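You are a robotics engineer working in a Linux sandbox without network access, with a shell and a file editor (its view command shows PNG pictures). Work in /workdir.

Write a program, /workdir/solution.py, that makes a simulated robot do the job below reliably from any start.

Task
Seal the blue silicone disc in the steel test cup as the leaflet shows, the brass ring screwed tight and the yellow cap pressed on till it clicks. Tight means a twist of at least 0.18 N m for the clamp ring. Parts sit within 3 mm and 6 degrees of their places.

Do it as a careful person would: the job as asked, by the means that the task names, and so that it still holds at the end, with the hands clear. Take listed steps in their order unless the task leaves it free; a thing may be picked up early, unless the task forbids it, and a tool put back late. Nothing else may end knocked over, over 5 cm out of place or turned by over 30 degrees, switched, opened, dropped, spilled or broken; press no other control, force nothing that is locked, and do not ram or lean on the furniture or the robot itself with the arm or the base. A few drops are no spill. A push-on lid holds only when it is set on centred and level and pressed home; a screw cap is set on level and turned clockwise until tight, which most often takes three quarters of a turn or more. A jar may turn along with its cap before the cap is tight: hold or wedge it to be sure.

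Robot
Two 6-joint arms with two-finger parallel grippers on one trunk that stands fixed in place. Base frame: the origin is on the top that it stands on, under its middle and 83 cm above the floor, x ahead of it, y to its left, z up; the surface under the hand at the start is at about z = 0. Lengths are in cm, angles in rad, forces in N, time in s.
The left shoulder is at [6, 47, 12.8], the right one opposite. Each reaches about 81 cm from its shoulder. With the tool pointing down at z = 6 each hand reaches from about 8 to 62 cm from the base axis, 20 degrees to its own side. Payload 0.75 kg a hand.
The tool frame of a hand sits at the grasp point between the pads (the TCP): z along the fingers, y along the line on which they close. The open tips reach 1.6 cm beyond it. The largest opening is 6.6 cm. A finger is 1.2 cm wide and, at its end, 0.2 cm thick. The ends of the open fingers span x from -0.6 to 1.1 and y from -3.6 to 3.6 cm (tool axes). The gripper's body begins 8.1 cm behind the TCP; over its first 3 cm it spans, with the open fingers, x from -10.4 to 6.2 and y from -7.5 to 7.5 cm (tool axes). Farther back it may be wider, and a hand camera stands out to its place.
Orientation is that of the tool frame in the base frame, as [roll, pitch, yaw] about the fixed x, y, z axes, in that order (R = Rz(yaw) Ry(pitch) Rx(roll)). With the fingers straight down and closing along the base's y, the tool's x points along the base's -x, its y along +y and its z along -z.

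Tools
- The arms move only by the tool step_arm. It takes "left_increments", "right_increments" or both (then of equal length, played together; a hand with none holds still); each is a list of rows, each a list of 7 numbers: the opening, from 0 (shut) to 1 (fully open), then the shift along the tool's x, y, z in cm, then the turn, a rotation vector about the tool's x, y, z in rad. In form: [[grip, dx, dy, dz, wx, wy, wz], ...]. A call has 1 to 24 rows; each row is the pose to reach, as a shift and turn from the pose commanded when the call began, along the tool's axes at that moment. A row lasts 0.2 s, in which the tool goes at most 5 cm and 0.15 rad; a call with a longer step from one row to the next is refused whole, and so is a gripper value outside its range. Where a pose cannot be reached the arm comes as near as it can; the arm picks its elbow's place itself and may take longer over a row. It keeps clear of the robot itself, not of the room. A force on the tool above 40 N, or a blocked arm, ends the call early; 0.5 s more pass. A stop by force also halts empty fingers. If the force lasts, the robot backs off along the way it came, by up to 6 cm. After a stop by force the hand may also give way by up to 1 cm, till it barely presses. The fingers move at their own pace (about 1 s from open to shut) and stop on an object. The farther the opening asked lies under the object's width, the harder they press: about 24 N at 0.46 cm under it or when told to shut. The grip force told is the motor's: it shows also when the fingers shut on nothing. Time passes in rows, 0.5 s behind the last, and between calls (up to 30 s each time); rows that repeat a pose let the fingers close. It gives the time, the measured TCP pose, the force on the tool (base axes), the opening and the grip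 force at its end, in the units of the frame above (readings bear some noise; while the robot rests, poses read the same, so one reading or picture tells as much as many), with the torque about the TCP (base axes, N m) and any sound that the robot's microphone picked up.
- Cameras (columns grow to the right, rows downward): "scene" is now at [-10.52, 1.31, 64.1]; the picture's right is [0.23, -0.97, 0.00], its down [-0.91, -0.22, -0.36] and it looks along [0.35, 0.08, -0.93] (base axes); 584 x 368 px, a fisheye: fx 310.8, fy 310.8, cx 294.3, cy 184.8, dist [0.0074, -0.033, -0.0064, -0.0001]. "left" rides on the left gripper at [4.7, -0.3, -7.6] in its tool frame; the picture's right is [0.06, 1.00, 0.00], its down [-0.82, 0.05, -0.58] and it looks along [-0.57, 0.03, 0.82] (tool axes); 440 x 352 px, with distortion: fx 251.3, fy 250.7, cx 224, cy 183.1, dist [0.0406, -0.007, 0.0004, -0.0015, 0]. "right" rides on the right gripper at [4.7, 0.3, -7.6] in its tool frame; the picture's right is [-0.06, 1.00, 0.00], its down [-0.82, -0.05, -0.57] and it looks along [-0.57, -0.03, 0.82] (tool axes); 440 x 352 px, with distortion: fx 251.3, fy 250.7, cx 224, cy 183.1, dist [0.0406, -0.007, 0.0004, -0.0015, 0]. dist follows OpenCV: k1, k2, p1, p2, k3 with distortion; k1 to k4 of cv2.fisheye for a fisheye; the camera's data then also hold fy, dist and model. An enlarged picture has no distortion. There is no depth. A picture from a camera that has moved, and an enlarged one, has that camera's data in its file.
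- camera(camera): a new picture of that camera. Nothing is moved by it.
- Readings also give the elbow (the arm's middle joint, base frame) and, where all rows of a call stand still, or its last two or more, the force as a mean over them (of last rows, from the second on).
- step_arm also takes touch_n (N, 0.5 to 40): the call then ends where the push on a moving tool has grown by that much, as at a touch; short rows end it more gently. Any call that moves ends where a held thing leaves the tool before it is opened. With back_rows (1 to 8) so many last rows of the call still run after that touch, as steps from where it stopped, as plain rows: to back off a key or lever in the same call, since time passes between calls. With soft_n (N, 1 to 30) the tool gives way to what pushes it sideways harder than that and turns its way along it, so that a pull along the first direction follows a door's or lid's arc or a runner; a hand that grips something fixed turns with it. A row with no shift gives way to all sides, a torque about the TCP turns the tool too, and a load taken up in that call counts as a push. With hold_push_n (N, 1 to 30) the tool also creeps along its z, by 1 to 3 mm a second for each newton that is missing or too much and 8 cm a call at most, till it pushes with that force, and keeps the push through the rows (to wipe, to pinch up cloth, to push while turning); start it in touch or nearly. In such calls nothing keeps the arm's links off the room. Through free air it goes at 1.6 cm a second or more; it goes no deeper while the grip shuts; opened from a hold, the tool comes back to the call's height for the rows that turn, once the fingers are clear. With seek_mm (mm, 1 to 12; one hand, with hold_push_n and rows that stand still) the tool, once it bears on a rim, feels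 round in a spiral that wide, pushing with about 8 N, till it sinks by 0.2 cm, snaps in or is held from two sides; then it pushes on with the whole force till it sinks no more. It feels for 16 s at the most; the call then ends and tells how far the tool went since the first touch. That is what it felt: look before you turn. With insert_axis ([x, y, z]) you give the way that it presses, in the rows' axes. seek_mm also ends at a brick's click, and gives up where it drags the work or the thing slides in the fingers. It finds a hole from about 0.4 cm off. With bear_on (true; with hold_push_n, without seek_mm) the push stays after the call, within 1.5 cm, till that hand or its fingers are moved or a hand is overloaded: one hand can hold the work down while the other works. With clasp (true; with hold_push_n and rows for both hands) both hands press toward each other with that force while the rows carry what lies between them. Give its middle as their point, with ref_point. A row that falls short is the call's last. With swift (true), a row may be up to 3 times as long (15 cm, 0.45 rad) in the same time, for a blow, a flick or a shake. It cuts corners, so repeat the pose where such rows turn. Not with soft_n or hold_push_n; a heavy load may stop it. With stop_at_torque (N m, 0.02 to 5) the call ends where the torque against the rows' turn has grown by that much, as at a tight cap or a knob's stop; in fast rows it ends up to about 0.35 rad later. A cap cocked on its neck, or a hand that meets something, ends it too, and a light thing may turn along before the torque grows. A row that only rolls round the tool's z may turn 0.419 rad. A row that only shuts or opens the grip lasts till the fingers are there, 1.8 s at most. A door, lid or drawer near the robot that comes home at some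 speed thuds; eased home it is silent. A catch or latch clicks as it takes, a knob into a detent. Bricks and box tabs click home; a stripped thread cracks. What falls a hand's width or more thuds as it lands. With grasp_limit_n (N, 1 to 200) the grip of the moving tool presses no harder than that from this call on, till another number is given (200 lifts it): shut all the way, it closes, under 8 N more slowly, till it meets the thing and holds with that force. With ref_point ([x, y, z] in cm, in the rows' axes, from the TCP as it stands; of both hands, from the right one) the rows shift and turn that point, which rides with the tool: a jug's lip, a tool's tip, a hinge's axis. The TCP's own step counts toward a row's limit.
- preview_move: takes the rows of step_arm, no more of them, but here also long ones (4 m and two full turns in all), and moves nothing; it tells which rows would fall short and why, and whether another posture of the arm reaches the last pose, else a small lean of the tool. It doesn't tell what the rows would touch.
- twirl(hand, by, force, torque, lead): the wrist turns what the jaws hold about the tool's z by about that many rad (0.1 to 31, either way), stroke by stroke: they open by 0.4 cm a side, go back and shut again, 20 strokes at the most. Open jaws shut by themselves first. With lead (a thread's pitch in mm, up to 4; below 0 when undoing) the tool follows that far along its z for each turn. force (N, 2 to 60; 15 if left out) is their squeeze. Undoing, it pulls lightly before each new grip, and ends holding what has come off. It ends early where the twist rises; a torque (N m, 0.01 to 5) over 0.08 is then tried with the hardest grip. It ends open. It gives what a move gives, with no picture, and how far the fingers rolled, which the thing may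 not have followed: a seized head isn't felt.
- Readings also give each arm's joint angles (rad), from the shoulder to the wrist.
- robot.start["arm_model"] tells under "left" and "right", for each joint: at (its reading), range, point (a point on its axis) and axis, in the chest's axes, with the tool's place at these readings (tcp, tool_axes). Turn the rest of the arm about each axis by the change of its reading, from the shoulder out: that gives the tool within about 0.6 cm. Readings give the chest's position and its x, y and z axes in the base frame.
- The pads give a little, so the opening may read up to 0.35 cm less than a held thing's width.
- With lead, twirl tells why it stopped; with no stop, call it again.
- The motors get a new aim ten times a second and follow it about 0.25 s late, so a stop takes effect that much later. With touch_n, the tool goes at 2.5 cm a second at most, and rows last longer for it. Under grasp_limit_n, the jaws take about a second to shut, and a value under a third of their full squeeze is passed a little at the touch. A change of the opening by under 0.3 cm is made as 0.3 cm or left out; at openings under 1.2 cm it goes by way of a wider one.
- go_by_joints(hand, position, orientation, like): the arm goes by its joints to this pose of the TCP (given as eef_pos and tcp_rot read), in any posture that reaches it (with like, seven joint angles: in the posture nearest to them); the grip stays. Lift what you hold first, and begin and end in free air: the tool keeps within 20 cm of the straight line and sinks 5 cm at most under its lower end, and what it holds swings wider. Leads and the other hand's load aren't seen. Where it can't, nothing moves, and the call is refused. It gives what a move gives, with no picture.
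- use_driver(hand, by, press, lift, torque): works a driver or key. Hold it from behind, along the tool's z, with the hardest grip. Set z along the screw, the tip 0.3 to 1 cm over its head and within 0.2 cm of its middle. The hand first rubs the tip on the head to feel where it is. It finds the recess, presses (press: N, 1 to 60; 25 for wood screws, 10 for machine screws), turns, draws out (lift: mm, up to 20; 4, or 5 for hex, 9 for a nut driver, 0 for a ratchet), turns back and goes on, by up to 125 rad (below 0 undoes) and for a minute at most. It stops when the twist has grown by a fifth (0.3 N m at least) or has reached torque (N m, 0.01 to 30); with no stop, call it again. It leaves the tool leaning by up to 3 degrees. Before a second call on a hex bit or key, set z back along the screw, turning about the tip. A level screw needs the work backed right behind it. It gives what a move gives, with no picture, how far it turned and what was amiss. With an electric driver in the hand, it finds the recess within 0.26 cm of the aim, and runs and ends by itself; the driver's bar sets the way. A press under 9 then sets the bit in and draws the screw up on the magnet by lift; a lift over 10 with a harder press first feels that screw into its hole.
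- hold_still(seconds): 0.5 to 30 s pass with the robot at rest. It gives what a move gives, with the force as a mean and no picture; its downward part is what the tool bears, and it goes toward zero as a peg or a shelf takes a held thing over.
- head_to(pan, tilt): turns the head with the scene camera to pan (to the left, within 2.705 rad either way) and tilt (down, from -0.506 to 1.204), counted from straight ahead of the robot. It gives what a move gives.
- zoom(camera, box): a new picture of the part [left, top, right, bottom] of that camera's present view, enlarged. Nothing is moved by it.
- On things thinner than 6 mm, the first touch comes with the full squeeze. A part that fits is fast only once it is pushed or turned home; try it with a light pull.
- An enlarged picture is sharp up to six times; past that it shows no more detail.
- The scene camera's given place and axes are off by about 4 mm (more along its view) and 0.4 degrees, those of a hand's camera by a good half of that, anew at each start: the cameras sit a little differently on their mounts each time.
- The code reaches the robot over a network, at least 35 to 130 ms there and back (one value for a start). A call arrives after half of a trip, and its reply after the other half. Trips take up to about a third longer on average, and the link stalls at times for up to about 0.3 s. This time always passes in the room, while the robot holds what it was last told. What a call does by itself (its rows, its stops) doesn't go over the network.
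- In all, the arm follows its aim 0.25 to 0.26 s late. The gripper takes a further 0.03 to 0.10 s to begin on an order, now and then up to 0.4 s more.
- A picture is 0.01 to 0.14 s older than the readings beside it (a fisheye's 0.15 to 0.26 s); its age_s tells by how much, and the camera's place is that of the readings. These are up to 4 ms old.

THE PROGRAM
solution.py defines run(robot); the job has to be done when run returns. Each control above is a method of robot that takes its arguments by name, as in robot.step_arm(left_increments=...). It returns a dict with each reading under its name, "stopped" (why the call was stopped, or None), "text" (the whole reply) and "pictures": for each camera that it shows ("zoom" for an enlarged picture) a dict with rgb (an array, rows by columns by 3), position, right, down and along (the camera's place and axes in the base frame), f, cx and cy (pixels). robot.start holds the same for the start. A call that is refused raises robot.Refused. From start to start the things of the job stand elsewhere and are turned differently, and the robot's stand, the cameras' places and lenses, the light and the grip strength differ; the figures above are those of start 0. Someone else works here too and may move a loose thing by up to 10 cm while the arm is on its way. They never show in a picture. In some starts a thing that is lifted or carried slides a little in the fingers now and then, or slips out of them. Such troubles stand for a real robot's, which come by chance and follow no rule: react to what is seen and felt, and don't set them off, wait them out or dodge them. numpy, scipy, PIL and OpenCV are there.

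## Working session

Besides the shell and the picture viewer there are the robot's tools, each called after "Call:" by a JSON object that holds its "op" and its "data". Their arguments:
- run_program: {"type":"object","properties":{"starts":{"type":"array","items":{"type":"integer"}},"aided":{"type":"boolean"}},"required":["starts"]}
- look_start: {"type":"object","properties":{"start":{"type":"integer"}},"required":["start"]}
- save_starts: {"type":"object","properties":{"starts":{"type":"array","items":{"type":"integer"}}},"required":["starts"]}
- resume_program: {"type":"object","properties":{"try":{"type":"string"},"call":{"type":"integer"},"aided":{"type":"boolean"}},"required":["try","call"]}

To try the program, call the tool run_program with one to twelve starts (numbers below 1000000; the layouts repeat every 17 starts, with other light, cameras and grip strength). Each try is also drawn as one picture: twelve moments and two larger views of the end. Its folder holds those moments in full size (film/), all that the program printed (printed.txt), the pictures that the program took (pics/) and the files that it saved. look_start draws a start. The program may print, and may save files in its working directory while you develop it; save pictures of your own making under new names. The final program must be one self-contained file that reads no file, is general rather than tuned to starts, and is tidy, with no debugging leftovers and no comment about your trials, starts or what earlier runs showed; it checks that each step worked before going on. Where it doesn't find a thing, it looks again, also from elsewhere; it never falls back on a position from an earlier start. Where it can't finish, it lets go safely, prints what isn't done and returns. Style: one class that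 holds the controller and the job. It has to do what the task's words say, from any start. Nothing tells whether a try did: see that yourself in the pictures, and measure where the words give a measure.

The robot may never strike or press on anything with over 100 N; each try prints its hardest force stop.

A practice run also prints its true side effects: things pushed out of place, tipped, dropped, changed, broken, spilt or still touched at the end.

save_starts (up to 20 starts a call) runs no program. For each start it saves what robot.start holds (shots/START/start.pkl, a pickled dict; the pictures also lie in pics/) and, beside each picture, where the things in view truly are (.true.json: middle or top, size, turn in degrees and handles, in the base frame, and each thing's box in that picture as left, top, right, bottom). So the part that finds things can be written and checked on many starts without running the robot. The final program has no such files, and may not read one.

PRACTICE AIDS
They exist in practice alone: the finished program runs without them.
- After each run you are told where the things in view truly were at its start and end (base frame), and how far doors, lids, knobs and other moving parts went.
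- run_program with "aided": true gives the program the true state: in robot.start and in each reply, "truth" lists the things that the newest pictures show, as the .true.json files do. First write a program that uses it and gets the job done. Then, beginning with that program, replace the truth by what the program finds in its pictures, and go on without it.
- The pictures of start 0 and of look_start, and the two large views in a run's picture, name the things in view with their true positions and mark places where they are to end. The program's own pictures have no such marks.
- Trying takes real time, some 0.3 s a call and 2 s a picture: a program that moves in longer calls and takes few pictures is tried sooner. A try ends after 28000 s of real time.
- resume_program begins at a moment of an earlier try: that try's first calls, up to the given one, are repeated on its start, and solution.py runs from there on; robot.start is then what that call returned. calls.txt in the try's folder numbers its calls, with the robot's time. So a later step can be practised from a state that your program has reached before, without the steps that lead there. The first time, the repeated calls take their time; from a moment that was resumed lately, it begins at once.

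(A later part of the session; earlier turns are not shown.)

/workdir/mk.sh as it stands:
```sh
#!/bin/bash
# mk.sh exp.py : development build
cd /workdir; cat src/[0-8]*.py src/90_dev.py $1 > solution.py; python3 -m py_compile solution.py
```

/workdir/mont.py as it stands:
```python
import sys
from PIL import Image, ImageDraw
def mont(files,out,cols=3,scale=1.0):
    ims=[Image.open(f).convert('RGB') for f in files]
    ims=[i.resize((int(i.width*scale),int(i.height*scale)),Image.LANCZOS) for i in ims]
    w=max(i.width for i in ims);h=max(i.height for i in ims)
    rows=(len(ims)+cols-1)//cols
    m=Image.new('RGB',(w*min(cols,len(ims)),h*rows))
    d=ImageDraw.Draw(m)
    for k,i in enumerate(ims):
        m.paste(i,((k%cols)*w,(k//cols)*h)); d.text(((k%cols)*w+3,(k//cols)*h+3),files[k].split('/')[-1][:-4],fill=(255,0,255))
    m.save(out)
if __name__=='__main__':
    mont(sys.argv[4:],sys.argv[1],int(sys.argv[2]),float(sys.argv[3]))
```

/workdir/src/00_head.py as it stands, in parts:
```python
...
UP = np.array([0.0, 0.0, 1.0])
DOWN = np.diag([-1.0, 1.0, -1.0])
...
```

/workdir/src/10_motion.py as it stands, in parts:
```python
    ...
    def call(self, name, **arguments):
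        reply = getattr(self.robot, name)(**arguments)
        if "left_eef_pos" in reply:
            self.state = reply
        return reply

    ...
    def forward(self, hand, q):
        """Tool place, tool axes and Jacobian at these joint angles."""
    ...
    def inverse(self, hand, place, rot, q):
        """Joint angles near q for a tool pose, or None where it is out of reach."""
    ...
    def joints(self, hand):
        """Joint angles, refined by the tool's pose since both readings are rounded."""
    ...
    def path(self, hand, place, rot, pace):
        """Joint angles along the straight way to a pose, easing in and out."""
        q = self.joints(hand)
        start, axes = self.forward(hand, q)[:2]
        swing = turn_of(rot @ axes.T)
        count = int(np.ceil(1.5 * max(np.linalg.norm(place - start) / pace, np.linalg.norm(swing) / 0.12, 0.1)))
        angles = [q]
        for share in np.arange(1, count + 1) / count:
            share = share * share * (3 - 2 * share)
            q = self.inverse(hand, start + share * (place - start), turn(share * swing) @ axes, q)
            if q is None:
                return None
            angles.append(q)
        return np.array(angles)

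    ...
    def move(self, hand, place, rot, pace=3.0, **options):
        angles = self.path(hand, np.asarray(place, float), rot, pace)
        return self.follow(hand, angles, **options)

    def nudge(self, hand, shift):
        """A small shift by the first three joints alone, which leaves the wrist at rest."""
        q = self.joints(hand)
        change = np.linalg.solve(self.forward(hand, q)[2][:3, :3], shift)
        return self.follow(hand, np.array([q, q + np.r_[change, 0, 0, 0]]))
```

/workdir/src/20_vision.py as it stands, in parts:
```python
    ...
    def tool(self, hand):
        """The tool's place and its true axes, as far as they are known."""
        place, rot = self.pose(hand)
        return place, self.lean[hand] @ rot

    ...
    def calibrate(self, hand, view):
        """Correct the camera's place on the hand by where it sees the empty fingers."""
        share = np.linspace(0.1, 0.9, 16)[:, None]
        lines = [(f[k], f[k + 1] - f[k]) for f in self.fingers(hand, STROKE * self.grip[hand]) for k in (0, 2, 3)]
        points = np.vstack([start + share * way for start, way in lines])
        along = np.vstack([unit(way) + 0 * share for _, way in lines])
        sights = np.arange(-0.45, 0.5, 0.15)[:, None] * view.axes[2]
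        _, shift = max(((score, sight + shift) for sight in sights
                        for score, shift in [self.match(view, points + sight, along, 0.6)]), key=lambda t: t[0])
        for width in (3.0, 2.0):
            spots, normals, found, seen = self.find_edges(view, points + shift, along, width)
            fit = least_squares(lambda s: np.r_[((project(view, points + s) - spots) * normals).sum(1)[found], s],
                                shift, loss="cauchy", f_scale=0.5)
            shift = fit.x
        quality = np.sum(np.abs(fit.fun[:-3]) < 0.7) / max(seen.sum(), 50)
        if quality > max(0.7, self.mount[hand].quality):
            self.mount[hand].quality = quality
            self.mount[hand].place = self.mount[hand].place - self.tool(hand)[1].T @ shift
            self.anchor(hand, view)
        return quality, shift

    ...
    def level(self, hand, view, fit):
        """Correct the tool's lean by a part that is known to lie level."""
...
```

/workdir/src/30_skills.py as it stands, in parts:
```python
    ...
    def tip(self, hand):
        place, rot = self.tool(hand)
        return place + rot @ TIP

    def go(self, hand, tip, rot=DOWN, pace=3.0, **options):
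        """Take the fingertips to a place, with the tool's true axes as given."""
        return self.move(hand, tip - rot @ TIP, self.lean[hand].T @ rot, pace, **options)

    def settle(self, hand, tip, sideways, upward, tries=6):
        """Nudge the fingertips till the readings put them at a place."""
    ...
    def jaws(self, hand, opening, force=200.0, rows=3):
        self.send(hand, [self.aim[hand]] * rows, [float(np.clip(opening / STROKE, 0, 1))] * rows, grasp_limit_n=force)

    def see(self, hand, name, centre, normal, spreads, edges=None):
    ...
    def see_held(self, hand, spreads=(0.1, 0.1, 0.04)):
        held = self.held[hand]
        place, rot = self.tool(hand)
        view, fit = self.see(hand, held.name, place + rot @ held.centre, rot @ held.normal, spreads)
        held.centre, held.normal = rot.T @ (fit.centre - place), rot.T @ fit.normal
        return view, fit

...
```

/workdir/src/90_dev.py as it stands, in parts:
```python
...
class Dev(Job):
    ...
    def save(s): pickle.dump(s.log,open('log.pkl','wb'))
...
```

View /workdir/start0/pics/000_scene.png

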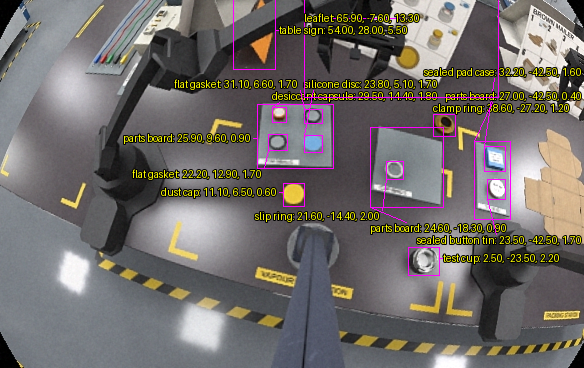

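```bash
cd /workdir && python3 mont.py pics/a.png 3 1.3 runs/016_start12/pics/0{10,16,18,21,34,36,39,44,48}_zoom.png && cat runs/016_start12/calls.txt | head -40 | cut -c1-250
```

```text
1 1.1 s head_to
2 5.2 s step_arm
3 9.1 s step_arm
4 9.2 s camera
5 13.3 s step_arm
6 13.5 s zoom
7 17.0 s step_arm
8 17.2 s zoom
9 19.9 s step_arm
10 21.6 s step_arm
11 23.2 s step_arm
12 24.9 s step_arm
13 25.0 s zoom
14 28.1 s step_arm
15 28.4 s zoom
16 30.5 s step_arm
17 30.6 s zoom
18 32.9 s step_arm
19 34.8 s step_arm
20 37.4 s step_arm
21 37.6 s zoom
22 40.3 s step_arm
23 42.0 s step_arm
24 43.7 s step_arm
25 45.4 s step_arm
26 47.0 s step_arm
27 47.2 s zoom
28 50.3 s step_arm
29 50.4 s zoom
30 52.4 s step_arm
31 52.5 s zoom
32 55.0 s step_arm
33 56.8 s step_arm
34 59.5 s step_arm
35 59.7 s zoom
36 62.4 s step_arm
37 64.1 s step_arm
38 64.3 s zoom
39 67.6 s step_arm
40 67.8 s zoom
```

View /workdir/pics/a.png

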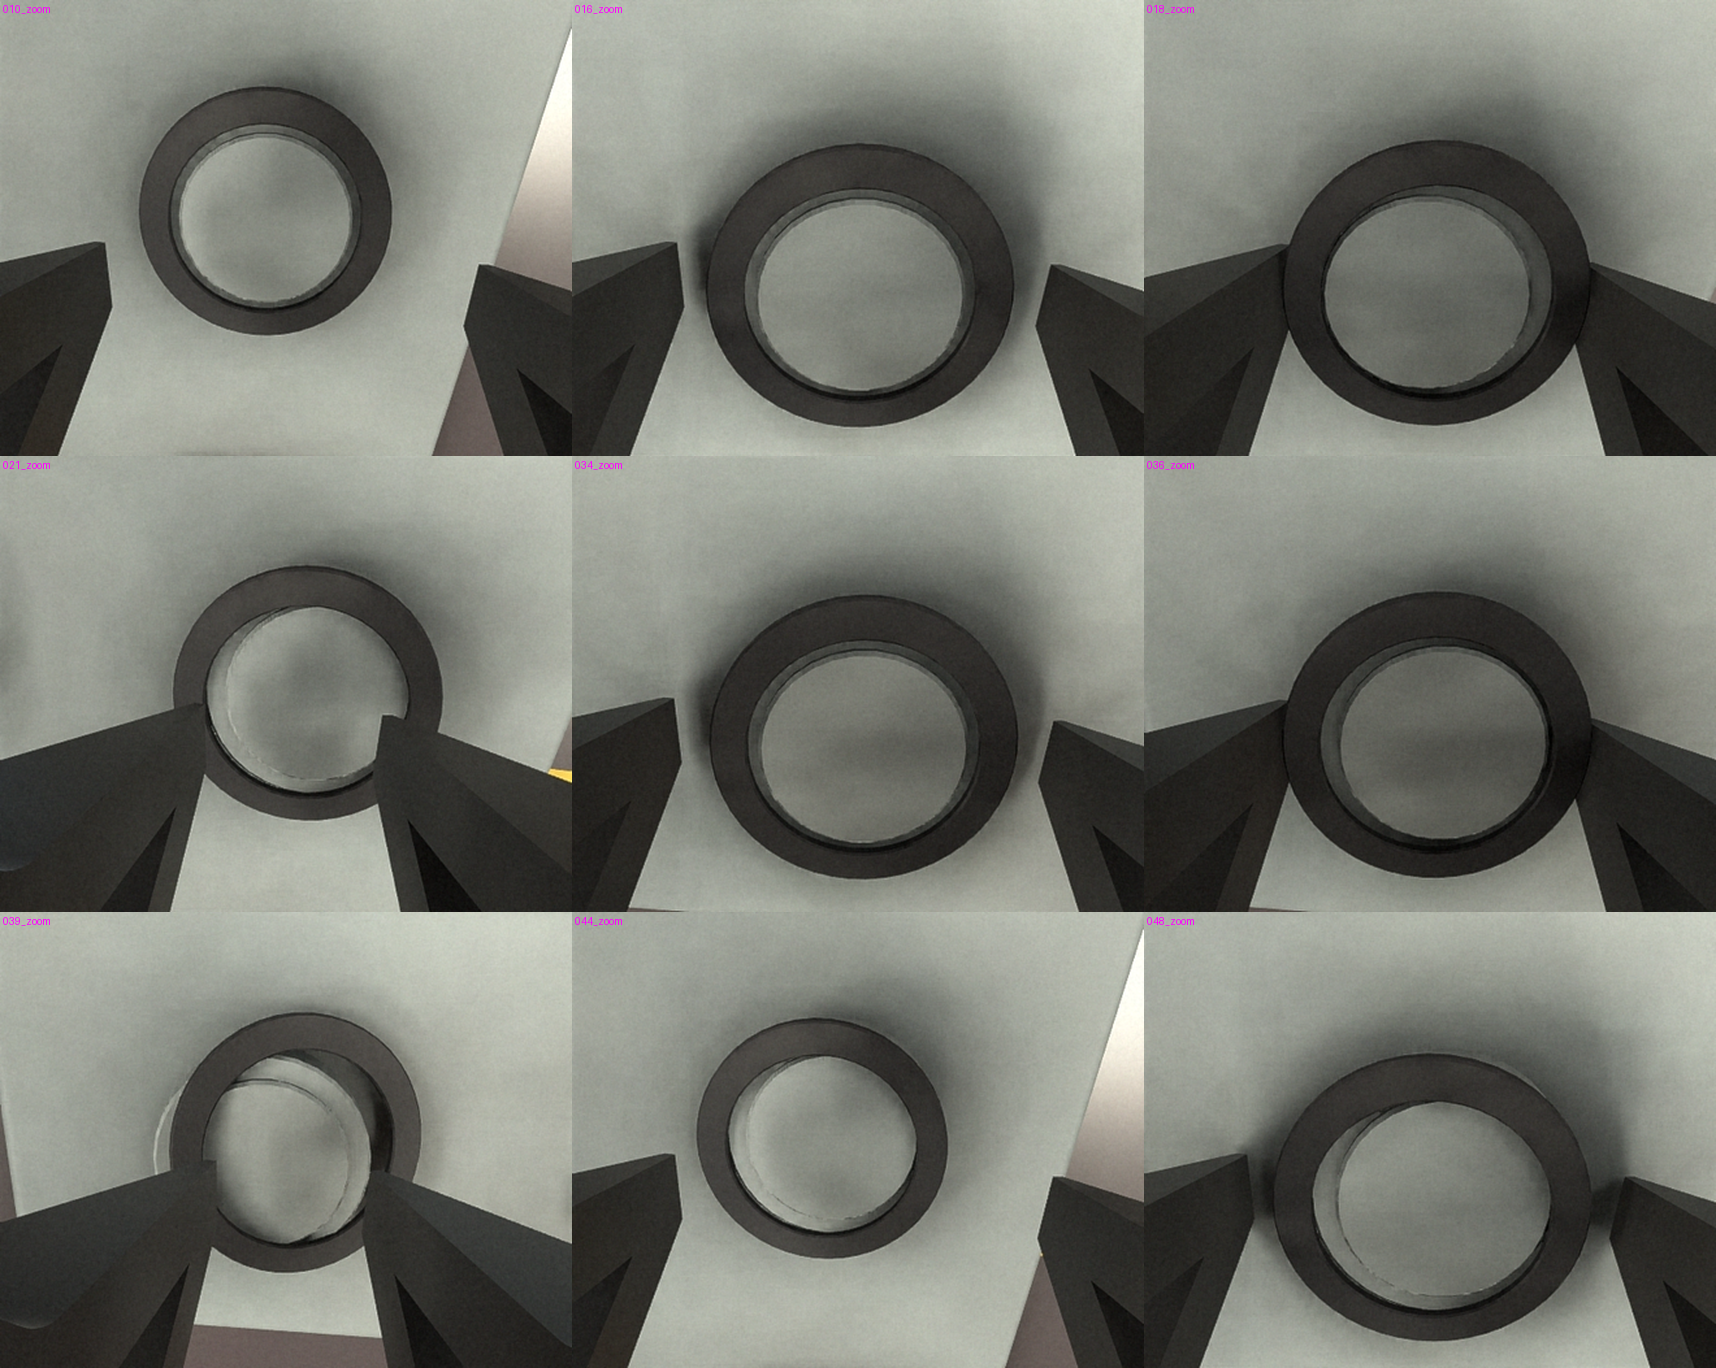

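```bash
cd /workdir && cat runs/015_start13/printed.txt | cut -c1-200; sed -n '/^def run/,$p' runs/015_start13/solution.py; ls runs/015_start13/pics/*.png | wc -l
```

```text
  calibrate (np.float64(1.0), array([ 0.2 ,  0.01, -0.17]))
6 14s capsule in tool-TIP [ 0.22 -0.2   3.87] tilt [-1.2   1.52] q 0.82 seen 1.00 at [30.73 19.87  2.56]
8 17s gasket in tool-TIP [0.37 0.1  2.22] tilt [0.12 0.06] q 0.93 seen 1.00 at [22.97 20.5   1.66]
12 23s gasket in tool-TIP [-0.12  0.01 -0.44] tilt [ 0.3  -0.18] q 0.84 seen 1.00 at [23.04 20.51  1.66]
lift [0. 0. 0.] 4.16 5.7
14 26s gasket in tool-TIP [-0.09  0.01 -0.43] tilt [ 0.16 -0.6 ] q 0.86 seen 0.83 at [23.03 20.51  1.67]
lift [ 0.24 -0.09  0.24] 4.13 3.9
16 28s gasket in tool-TIP [-0.09  0.01 -0.22] tilt [1.36 0.12] q 0.79 seen 0.83 at [23.26 20.42  1.7 ]
lift [0.03 0.04 0.22] 4.16 5.1
18 31s gasket in tool-TIP [-0.09  0.01 -0.21] tilt [ 0.36 -0.03] q 0.81 seen 0.84 at [23.05 20.55  1.67]
lift [-0.04 -0.03  0.35] 4.13 5.0
20 32s gasket in tool-TIP [-0.14  0.01 -0.14] tilt [0.26 1.92] q 0.82 seen 0.84 at [23.03 20.48  1.73]
21 STOPPED stopped in row 4 (left hand): the held thing left the tool; the commanded pose is now the measured one
lift [-0.04  0.03  0.95] 2.56 0.1
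22 34s gasket in tool-TIP [-0.09  0.03  0.03] tilt [6.21 3.16] q 0.42 seen 0.71 at [22.99 20.56  2.17]
26 41s gasket in tool-TIP [ 0.08 -0.01  1.88] tilt [0.14 0.04] q 0.90 seen 1.00 at [29.99 11.95  1.61]
34 53s gasket in tool-TIP [ 0.07  0.07 -0.41] tilt [ 0.37 -0.1 ] q 0.82 seen 1.00 at [30.01 11.96  1.65]
lift [0. 0. 0.] 4.13 9.1
36 56s gasket in tool-TIP [ 0.06  0.   -0.38] tilt [ 0.18 -0.37] q 0.80 seen 0.83 at [30.09 11.96  1.64]
lift [0.07 0.07 0.2 ] 4.11 12.4
38 59s gasket in tool-TIP [-0.02  0.01 -0.3 ] tilt [1.62 2.32] q 0.72 seen 0.83 at [30.24 12.04  1.75]
lift [-0.03  0.03  0.37] 4.04 11.3
40 62s gasket in tool-TIP [ 0.23  0.01 -0.18] tilt [-2.08  3.1 ] q 0.86 seen 0.83 at [29.89 11.99  1.8 ]
41 STOPPED stopped in row 4 (left hand): the held thing left the tool; the commanded pose is now the measured one
lift [-0.04 -0.11  0.74] 2.76 0.0
42 63s gasket in tool-TIP [ 0.34  0.28 -0.08] tilt [-2.86  5.61] q 0.40 seen 0.77 at [29.77 12.13  2.08]
def run(robot):
    j=Dev(robot)
    j.call('head_to',pan=0,tilt=1.2)
    j.move('right',[22,-36,25],DOWN); j.move('left',[22,34,25],DOWN)
    T=j.call('camera',camera='scene')['truth']
    top=lambda n,k=0:[np.r_[t['centre'][:2],t['foot_top_z'][1]] for t in T if t['name']==n][k]
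    h='left'; cup=top('desiccant capsule')
    j.go(h,cup+4*UP)
    v,f=j.see(h,'capsule',cup,UP,(.8,.4,.05)); j.level(h,v,f); off=f.centre-cup
    for k,force,depth in((0,3,.4),(1,10,.4)):
        name='gasket'; g=top('flat gasket',k)+off
        j.grip[h]=.8; j.go(h,g+2*UP); v,f=j.see(h,name,g,UP,(.5,.3,.015))
        j.go(h,f.centre-depth*UP,pace=.7); j.settle(h,f.centre-depth*UP,.08,.05); v,f=j.see(h,name,f.centre,UP,(.2,.1,.015))
        j.jaws(h,0,force,8); p,R=j.tool(h); t0=j.tip(h)
        j.held[h]=SimpleNamespace(name=name,centre=R.T@(f.centre-p)*[1,0,1],normal=R.T@f.normal)
        for up in(0,.15,.3,.5,.8,1.5,3):
            if up: j.go(h,t0+up*UP,pace=.5)
            print('lift',j.tip(h)-t0,j.state['left_opening'],j.state['left_finger_force']); j.see_held(h)
            if j.state['left_opening']<3: break
        else:
            j.call('hold_still',seconds=5); j.see_held(h)
            j.go(h,t0+[0,-8,3]); j.see_held(h); j.go(h,t0+[0,0,3]); j.see_held(h); j.go(h,t0+.1*UP,pace=.7); j.settle(h,t0+.1*UP,.06,.1)
        j.jaws(h,5.4); j.held[h]=None; j.go(h,t0+4*UP)
    j.save()
18
```

```bash
cd /workdir && ls runs/015_start13/pics/*.png && python3 mont.py pics/a.png 4 1.1 $(ls runs/015_start13/pics/*zoom.png | sed -n '3,8p;10,15p')
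```

```text
runs/015_start13/pics/000_left.png
runs/015_start13/pics/000_right.png
runs/015_start13/pics/000_scene.png
runs/015_start13/pics/005_scene.png
runs/015_start13/pics/007_zoom.png
runs/015_start13/pics/010_zoom.png
runs/015_start13/pics/015_zoom.png
runs/015_start13/pics/017_zoom.png
runs/015_start13/pics/020_zoom.png
runs/015_start13/pics/022_zoom.png
runs/015_start13/pics/024_zoom.png
runs/015_start13/pics/027_zoom.png
runs/015_start13/pics/032_zoom.png
runs/015_start13/pics/042_zoom.png
runs/015_start13/pics/044_zoom.png
runs/015_start13/pics/047_zoom.png
runs/015_start13/pics/049_zoom.png
runs/015_start13/pics/051_zoom.png
```

View /workdir/pics/a.png

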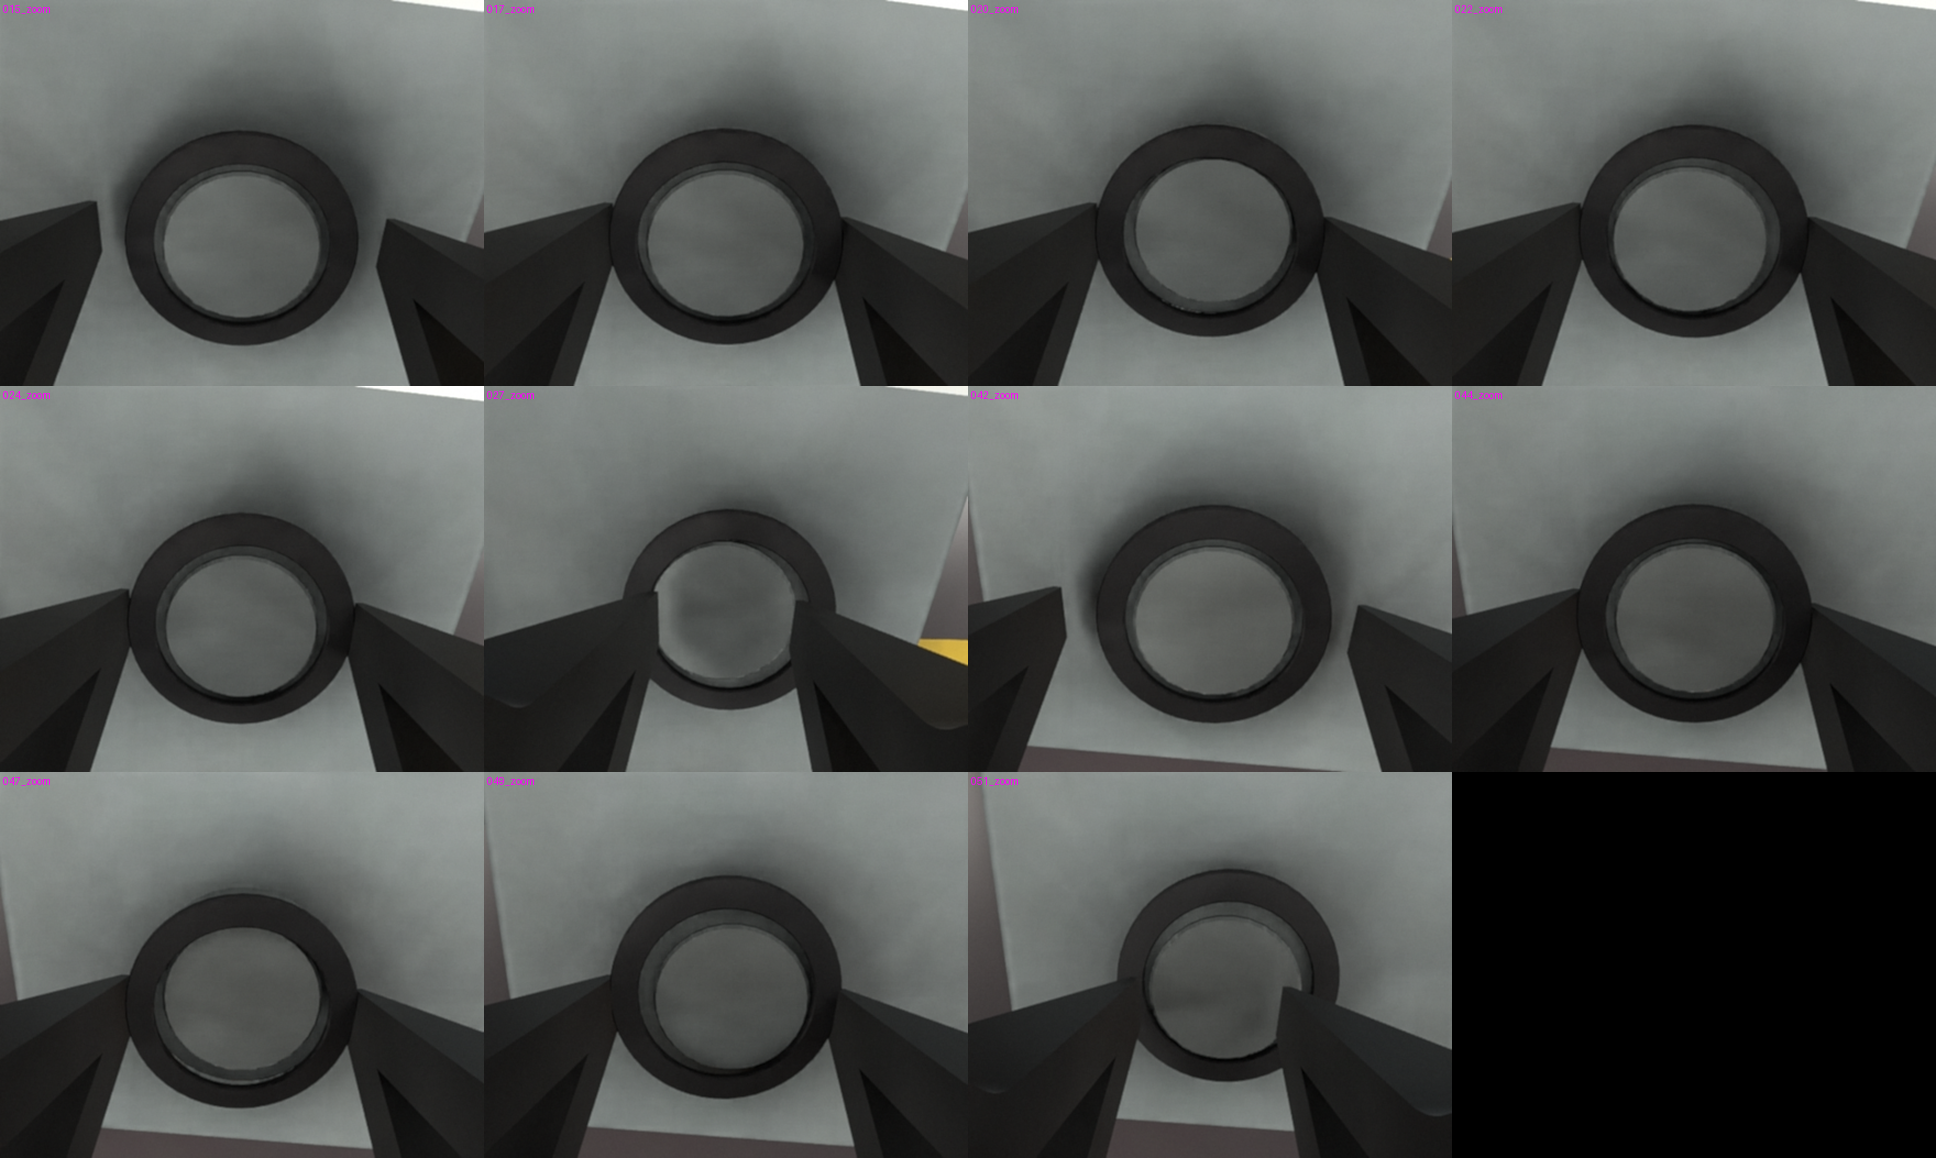

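```bash
cd /workdir && python3 - <<'E'
import re
s=open('src/10_motion.py').read()
s=s.replace('''        q = self.joints(hand)
        change = np.linalg.solve(self.forward(hand, q)[2][:3, :3], shift)
''','''        q = self.joints(hand)
        self.band[hand][3:, 0] = (q - self.inverse(hand, *self.aim[hand], q))[3:]
        change = np.linalg.solve(self.forward(hand, q)[2][:3, :3], shift)
''')
open('src/10_motion.py','w').write(s)
s=open('src/20_vision.py').read()
s=s.replace("np.arange(-0.45, 0.5, 0.15)","np.arange(-0.75, 0.8, 0.15)")
open('src/20_vision.py','w').write(s)
E
cat > p3.py <<'E'
def run(robot):
    j=Dev(robot)
    j.call('head_to',pan=0,tilt=1.2)
    j.move('right',[22,-36,25],DOWN); j.move('left',[22,34,25],DOWN)
    T=j.call('camera',camera='scene')['truth']
    top=lambda n,k=0:[np.r_[t['centre'][:2],t['foot_top_z'][1]] for t in T if t['name']==n][k]
    h='left'; cup=top('desiccant capsule')
    j.go(h,cup+4*UP)
    v,f=j.see(h,'capsule',cup,UP,(.8,.4,.05)); j.level(h,v,f); off=f.centre-cup
    for k,w,depth,dx in((0,4.17,.45,0),(1,4.1,.7,0),(0,4.05,.45,.4),(1,4.05,.45,-.4),(0,3.75,.45,0),(1,4.1,.25,0)):
        print('---',w,depth,dx)
        name='gasket'; g=top('flat gasket',k)+off
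        j.grip[h]=.8; j.go(h,g+2*UP); v,f=j.see(h,name,g,UP,(.5,.3,.015))
        goal=f.centre-depth*UP+[dx,0,0]
        j.go(h,goal,pace=.7); j.settle(h,goal,.08,.08,4); v,f=j.see(h,name,f.centre,UP,(.2,.1,.015))
        j.jaws(h,w,200,5); p,R=j.tool(h); t0=j.tip(h)
        j.held[h]=SimpleNamespace(name=name,centre=R.T@(f.centre-p)*[1,0,1],normal=R.T@f.normal)
        print('shut',j.state['left_opening'],j.state['left_finger_force']); j.see_held(h)
        for up in(.35,0,1.2,0):
            if up: j.nudge(h,t0+up*UP-j.tip(h))
            else: j.call('hold_still',seconds=3)
            print('lift',j.tip(h)-t0,j.state['left_opening'],j.state['left_finger_force']); v,f=j.see_held(h,(.15,.2,.05))
            if f.centre[2]-t0[2]-depth<.3 and up>1: break
        else:
            d=j.held[h].centre[2]-1.6; t1=t0+(.1+d+depth)*UP; j.go(h,t1,pace=.7); j.settle(h,t1,.08,.15,3)
        j.jaws(h,5.4); j.held[h]=None; j.go(h,t0+4*UP)
    j.save()
E
./mk.sh p3.py
```

```text
(no output)
```

Call:
{"op": "run_program", "data": {"starts": [13], "aided": true}}

```text
start 13: the program ran to its end; ended at 206 s after 131 calls; force stops 0; side effects: none; picture: runs/017_start13/film.png
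truly, at the start (base frame, cm): test cup middle [20.8, 0.0, 2.2], turned 59.0 degrees; desiccant capsule middle [31.0, 20.4, 1.8], turned -94.0 degrees; flat gasket middle [23.5, 21.0, 1.7], turned -94.0 degrees; silicone disc middle [23.0, 13.0, 1.7], turned -94.0 degrees; flat gasket middle [30.4, 12.4, 1.7], turned -94.0 degrees; slip ring middle [23.5, -14.0, 2.0], turned -95.0 degrees; clamp ring middle [28.9, -32.0, 1.2], turned -61.0 degrees; dust cap middle [9.1, -29.7, 0.6], turned -138.0 degrees; parts board middle [26.1, -18.3, 0.9], turned -95.0 degrees; parts board middle [26.2, 16.7, 0.9], turned -94.0 degrees; table sign middle [54.0, 28.0, 5.5], turned -174.0 degrees; sealed pad case middle [32.2, -42.5, 1.6], turned -86.0 degrees; sealed button tin middle [23.5, -42.5, 1.7], turned -97.0 degrees; parts board middle [27.0, -42.5, 0.4], turned -90.0 degrees; leaflet middle [70.4, -8.0, 13.3], turned -103.0 degrees
truly, at the end (base frame, cm): test cup middle [20.8, 0.0, 2.2], turned 59.0 degrees; desiccant capsule middle [30.8, 20.6, 1.8], turned -93.0 degrees; flat gasket middle [23.2, 19.2, 1.5], turned 108.0 degrees; silicone disc middle [22.9, 12.9, 1.7], turned -93.0 degrees; flat gasket middle [30.4, 12.5, 1.7], turned -103.0 degrees; slip ring middle [23.5, -14.0, 2.0], turned -95.0 degrees; clamp ring middle [28.9, -32.0, 1.2], turned -61.0 degrees; dust cap middle [9.1, -29.7, 0.6], turned -138.0 degrees; parts board middle [26.1, 16.7, 0.9], turned -93.0 degrees; sealed button tin middle [23.5, -42.5, 1.7], turned -97.0 degrees; parts board middle [27.0, -42.5, 0.4], turned -90.0 degrees; sealed pad case middle [32.2, -42.5, 1.6], turned -86.0 degrees; table sign middle [54.0, 28.0, 5.5], turned -174.0 degrees; parts board middle [26.1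, -18.3, 0.9], turned -95.0 degrees; sixth island drawer middle [8.2, -16.0, -17.1], slid to 0.0 (shut 0.0, open 36.0); leaflet middle [70.4, -8.0, 13.3], turned -103.0 degrees
truly, parts that move: sixth island drawer slides from 0 (shut) to 360 (open) mm: 0 at the start, 0 to 0 on the way, 0 at the end
e tool; the commanded pose is now the measured one
lift [ 0.07 -0.12  0.06] 4.08 32.5
79 124s gasket in tool-TIP [-0.35  0.01 -0.47] tilt [0.67 0.42] q 0.79 seen 0.83 at [30.16 11.69  1.64]
lift [ 0.07 -0.12  0.05] 4.08 32.4
81 128s gasket in tool-TIP [-0.35  0.01 -0.46] tilt [0.73 0.42] q 0.78 seen 0.83 at [30.17 11.69  1.62]
82 STOPPED stopped in row 3 (left hand): the held thing left the tool; the commanded pose is now the measured one
lift [ 0.01 -0.03  1.12] 4.06 0.0
83 130s gasket in tool-TIP [-0.36  0.16  0.6 ] tilt [2.54 0.65] q 0.79 seen 0.91 at [30.13 11.92  1.64]
--- 3.75 0.45 0
87 137s gasket in tool-TIP [ 0.49 -0.14  2.7 ] tilt [0.33 0.01] q 0.30 seen 1.00 at [22.7  20.36  1.13]
93 146s gasket in tool-TIP [-0.24 -0.14 -0.39] tilt [ 0.1  -0.11] q 0.30 seen 1.00 at [22.98 20.07  1.18]
shut 3.73 0.1
95 148s gasket in tool-TIP [-0.05  0.23 -0.31] tilt [-0.03  0.9 ] q 0.27 seen 0.81 at [22.82 20.45  1.1 ]
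lift [-0.08  0.05  0.25] 3.74 0.0
97 150s gasket in tool-TIP [-0.13  0.2  -0.12] tilt [1.46 2.8 ] q 0.29 seen 0.83 at [22.81 20.48  1.15]
lift [-0.07  0.06  0.25] 3.74 0.1
99 155s gasket in tool-TIP [-0.49 -0.05  0.09] tilt [6.76 5.45] q 0.41 seen 0.81 at [23.18 20.23  0.95]
lift [0.11 0.02 1.2 ] 3.74 0.1
101 157s gasket in tool-TIP [-0.21 -0.2   0.36] tilt [ 8.7  10.29] q 0.31 seen 0.90 at [23.1  20.03  1.64]
lift [0.09 0.06 1.19] 3.74 0.2
103 161s gasket in tool-TIP [-0.04 -0.19  0.4 ] tilt [9.82 8.7 ] q 0.39 seen 0.89 at [22.91 20.08  1.59]
--- 4.1 0.25 0
111 174s gasket in tool-TIP [-0.07 -0.33  1.81] tilt [1.08 0.22] q 0.81 seen 1.00 at [30.1  11.88  1.59]
117 184s gasket in tool-TIP [-0.12 -0.15 -0.42] tilt [1.34 0.06] q 0.67 seen 1.00 at [30.15 11.9   1.6 ]
118 STOPPED stopped in row 3 (left hand): the held thing left the tool; the commanded pose is now the measured one
shut 4.06 30.6
119 186s gasket in tool-TIP [-0.05  0.03 -0.44] tilt [ 1.73 -0.13] q 0.81 seen 0.82 at [30.03 12.06  1.64]
lift [-0.06  0.03  0.05] 4.06 31.2
121 188s gasket in tool-TIP [-0.04  0.03 -0.48] tilt [ 2.09 -0.17] q 0.85 seen 0.82 at [29.96 12.09  1.72]
lift [-0.07  0.14  0.09] 4.12 0.5
123 192s gasket in tool-TIP [ 0.02  0.02 -0.37] tilt [0.2 0.5] q 0.89 seen 0.83 at [29.89 12.18  1.65]
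lift [ 0.13 -0.14  1.27] 4.12 1.0
125 194s gasket in tool-TIP [ 0.02  0.01 -0.35] tilt [-1.5   1.89] q 0.72 seen 0.82 at [30.09 11.91  2.81]
lift [ 0.12 -0.12  1.27] 4.12 0.5
127 199s gasket in tool-TIP [ 0.02  0.01 -0.35] tilt [-1.41  1.98] q 0.72 seen 0.82 at [30.07 11.93  2.81]
```

```bash
cd /workdir && cat runs/017_start13/printed.txt | cut -c1-170 | head -75; python3 mont.py pics/a.png 4 1.1 $(ls runs/017_start13/pics/*zoom.png | sed -n '3,6p;9,12p') $(ls runs/017_start13/pics/*zoom.png | tail -6)
```

```text
  calibrate (np.float64(1.0), array([ 0.2 ,  0.01, -0.17]))
6 14s capsule in tool-TIP [ 0.41 -0.17  3.87] tilt [-1.16  1.33] q 0.80 seen 1.00 at [30.73 19.86  2.56]
--- 4.17 0.45 0
8 17s gasket in tool-TIP [0.22 0.07 2.26] tilt [0.14 0.22] q 0.94 seen 1.00 at [22.96 20.49  1.65]
14 26s gasket in tool-TIP [-0.02  0.14 -0.42] tilt [0.2  0.02] q 0.82 seen 1.00 at [23.04 20.52  1.65]
shut 4.2 0.0
16 29s gasket in tool-TIP [-0.04  0.   -0.38] tilt [ 0.2  -0.39] q 0.78 seen 0.83 at [23.05 20.35  1.62]
lift [ 0.02 -0.02  0.17] 4.2 0.1
18 31s gasket in tool-TIP [-0.01 -0.   -0.23] tilt [ 0.22 -0.36] q 0.78 seen 0.84 at [23.04 20.33  1.64]
lift [ 0.05 -0.04  0.21] 4.2 0.3
20 35s gasket in tool-TIP [ 0.02  0.01 -0.18] tilt [-0.07 -0.39] q 0.82 seen 0.85 at [23.04 20.32  1.63]
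lift [ 0.05 -0.13  1.27] 4.2 0.1
22 37s gasket in tool-TIP [0.05 0.07 0.79] tilt [ 1.73 -2.52] q 0.80 seen 0.95 at [23.03 20.26  1.71]
--- 4.1 0.7 0
26 44s gasket in tool-TIP [ 0.04 -0.22  1.77] tilt [0.15 0.2 ] q 0.95 seen 1.00 at [29.97 11.95  1.62]
30 50s gasket in tool-TIP [ 0.02  0.1  -0.73] tilt [0.24 0.09] q 0.73 seen 1.00 at [29.98 12.01  1.66]
31 STOPPED stopped in row 5 (left hand): the held thing left the tool; the commanded pose is now the measured one
shut 4.08 31.2
32 52s gasket in tool-TIP [-0.08 -0.   -0.72] tilt [0.23 0.12] q 0.73 seen 0.81 at [30.03 11.93  1.66]
lift [-0.02 -0.02  0.04] 4.15 1.5
34 54s gasket in tool-TIP [-0.08  0.01 -0.63] tilt [-0.25 -0.01] q 0.78 seen 0.82 at [30.02 11.91  1.61]
lift [-0.02 -0.    0.05] 4.17 3.2
36 58s gasket in tool-TIP [-0.08  0.   -0.65] tilt [-0.07 -0.06] q 0.80 seen 0.82 at [30.01 11.93  1.64]
lift [0.12 0.07 1.21] 4.12 0.8
38 60s gasket in tool-TIP [-0.11  0.02 -0.27] tilt [-1.67  1.19] q 0.88 seen 0.83 at [30.18 12.03  2.43]
lift [0.14 0.03 1.25] 4.1 0.1
40 64s gasket in tool-TIP [0.08 0.05 0.38] tilt [ 3.47 -0.32] q 0.52 seen 0.88 at [30.03 12.01  1.81]
41 STOPPED stopped in row 1 (left hand): the held thing left the tool; the commanded pose is now the measured one
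--- 4.05 0.45 0.4
48 77s gasket in tool-TIP [ 0.15 -0.06  2.23] tilt [ 0.2  -0.89] q 0.81 seen 1.00 at [23.04 20.23  1.66]
54 86s gasket in tool-TIP [ 0.44  0.13 -0.42] tilt [ 0.23 -1.18] q 0.61 seen 1.00 at [23.06 20.26  1.67]
55 STOPPED stopped in row 4 (left hand): the held thing left the tool; the commanded pose is now the measured one
shut 4.02 30.7
56 88s gasket in tool-TIP [ 0.53 -0.   -0.44] tilt [-0.56 -3.19] q 0.84 seen 0.84 at [22.92 20.12  1.7 ]
lift [-0.05  0.22  0.18] 4.1 1.3
58 90s gasket in tool-TIP [ 0.52 -0.   -0.16] tilt [-0.55 -0.18] q 1.00 seen 0.86 at [22.88 20.35  1.59]
lift [-0.    0.16  0.24] 4.03 31.3
60 95s gasket in tool-TIP [ 0.53 -0.01 -0.21] tilt [0.12 0.28] q 0.89 seen 0.85 at [22.92 20.28  1.7 ]
lift [ 0.12 -0.06  1.42] 4.1 0.0
62 97s gasket in tool-TIP [ 0.3  -0.33 -0.23] tilt [-0.52  2.37] q 0.28 seen 0.91 at [23.26 19.75  2.91]
lift [ 0.12 -0.07  1.44] 4.1 0.0
64 101s gasket in tool-TIP [ 0.29 -0.33 -0.2 ] tilt [-0.33  2.57] q 0.28 seen 0.91 at [23.27 19.74  2.9 ]
--- 4.05 0.45 -0.4
71 113s gasket in tool-TIP [-0.22 -0.16  1.62] tilt [0.21 0.17] q 0.97 seen 1.00 at [30.04 11.82  1.62]
75 119s gasket in tool-TIP [-0.36 -0.03 -0.54] tilt [0.32 0.2 ] q 0.80 seen 1.00 at [30.06 11.84  1.64]
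shut 4.16 3.7
77 122s gasket in tool-TIP [-0.34  0.01 -0.56] tilt [0.92 0.1 ] q 0.76 seen 0.84 at [30.09 11.81  1.67]
78 STOPPED stopped in row 5 (left hand): the held thing left the tool; the commanded pose is now the measured one
lift [ 0.07 -0.12  0.06] 4.08 32.5
79 124s gasket in tool-TIP [-0.35  0.01 -0.47] tilt [0.67 0.42] q 0.79 seen 0.83 at [30.16 11.69  1.64]
lift [ 0.07 -0.12  0.05] 4.08 32.4
81 128s gasket in tool-TIP [-0.35  0.01 -0.46] tilt [0.73 0.42] q 0.78 seen 0.83 at [30.17 11.69  1.62]
82 STOPPED stopped in row 3 (left hand): the held thing left the tool; the commanded pose is now the measured one
lift [ 0.01 -0.03  1.12] 4.06 0.0
83 130s gasket in tool-TIP [-0.36  0.16  0.6 ] tilt [2.54 0.65] q 0.79 seen 0.91 at [30.13 11.92  1.64]
--- 3.75 0.45 0
87 137s gasket in tool-TIP [ 0.49 -0.14  2.7 ] tilt [0.33 0.01] q 0.30 seen 1.00 at [22.7  20.36  1.13]
93 146s gasket in tool-TIP [-0.24 -0.14 -0.39] tilt [ 0.1  -0.11] q 0.30 seen 1.00 at [22.98 20.07  1.18]
shut 3.73 0.1
95 148s gasket in tool-TIP [-0.05  0.23 -0.31] tilt [-0.03  0.9 ] q 0.27 seen 0.81 at [22.82 20.45  1.1 ]
lift [-0.08  0.05  0.25] 3.74 0.0
97 150s gasket in tool-TIP [-0.13  0.2  -0.12] tilt [1.46 2.8 ] q 0.29 seen 0.83 at [22.81 20.48  1.15]
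lift [-0.07  0.06  0.25] 3.74 0.1
99 155s gasket in tool-TIP [-0.49 -0.05  0.09] tilt [6.76 5.45] q 0.41 seen 0.81 at [23.18 20.23  0.95]
lift [0.11 0.02 1.2 ] 3.74 0.1
101 157s gasket in tool-TIP [-0.21 -0.2   0.36] tilt [ 8.7  10.29] q 0.31 seen 0.90 at [23.1  20.03  1.64]
lift [0.09 0.06 1.19] 3.74 0.2
103 161s gasket in tool-TIP [-0.04 -0.19  0.4 ] tilt [9.82 8.7 ] q 0.39 seen 0.89 at [22.91 20.08  1.59]
--- 4.1 0.25 0
111 174s gasket in tool-TIP [-0.07 -0.33  1.81] tilt [1.08 0.22] q 0.81 seen 1.00 at [30.1  11.88  1.59]
117 184s gasket in tool-TIP [-0.12 -0.15 -0.42] tilt [1.34 0.06] q 0.67 seen 1.00 at [30.15 11.9   1.6 ]
118 STOPPED stopped in row 3 (left hand): the held thing left the tool; the commanded pose is now the measured one
shut 4.06 30.6
119 186s gasket in tool-TIP [-0.05  0.03 -0.44] tilt [ 1.73 -0.13] q 0.81 seen 0.82 at [30.03 12.06  1.64]
lift [-0.06  0.03  0.05] 4.06 31.2
```

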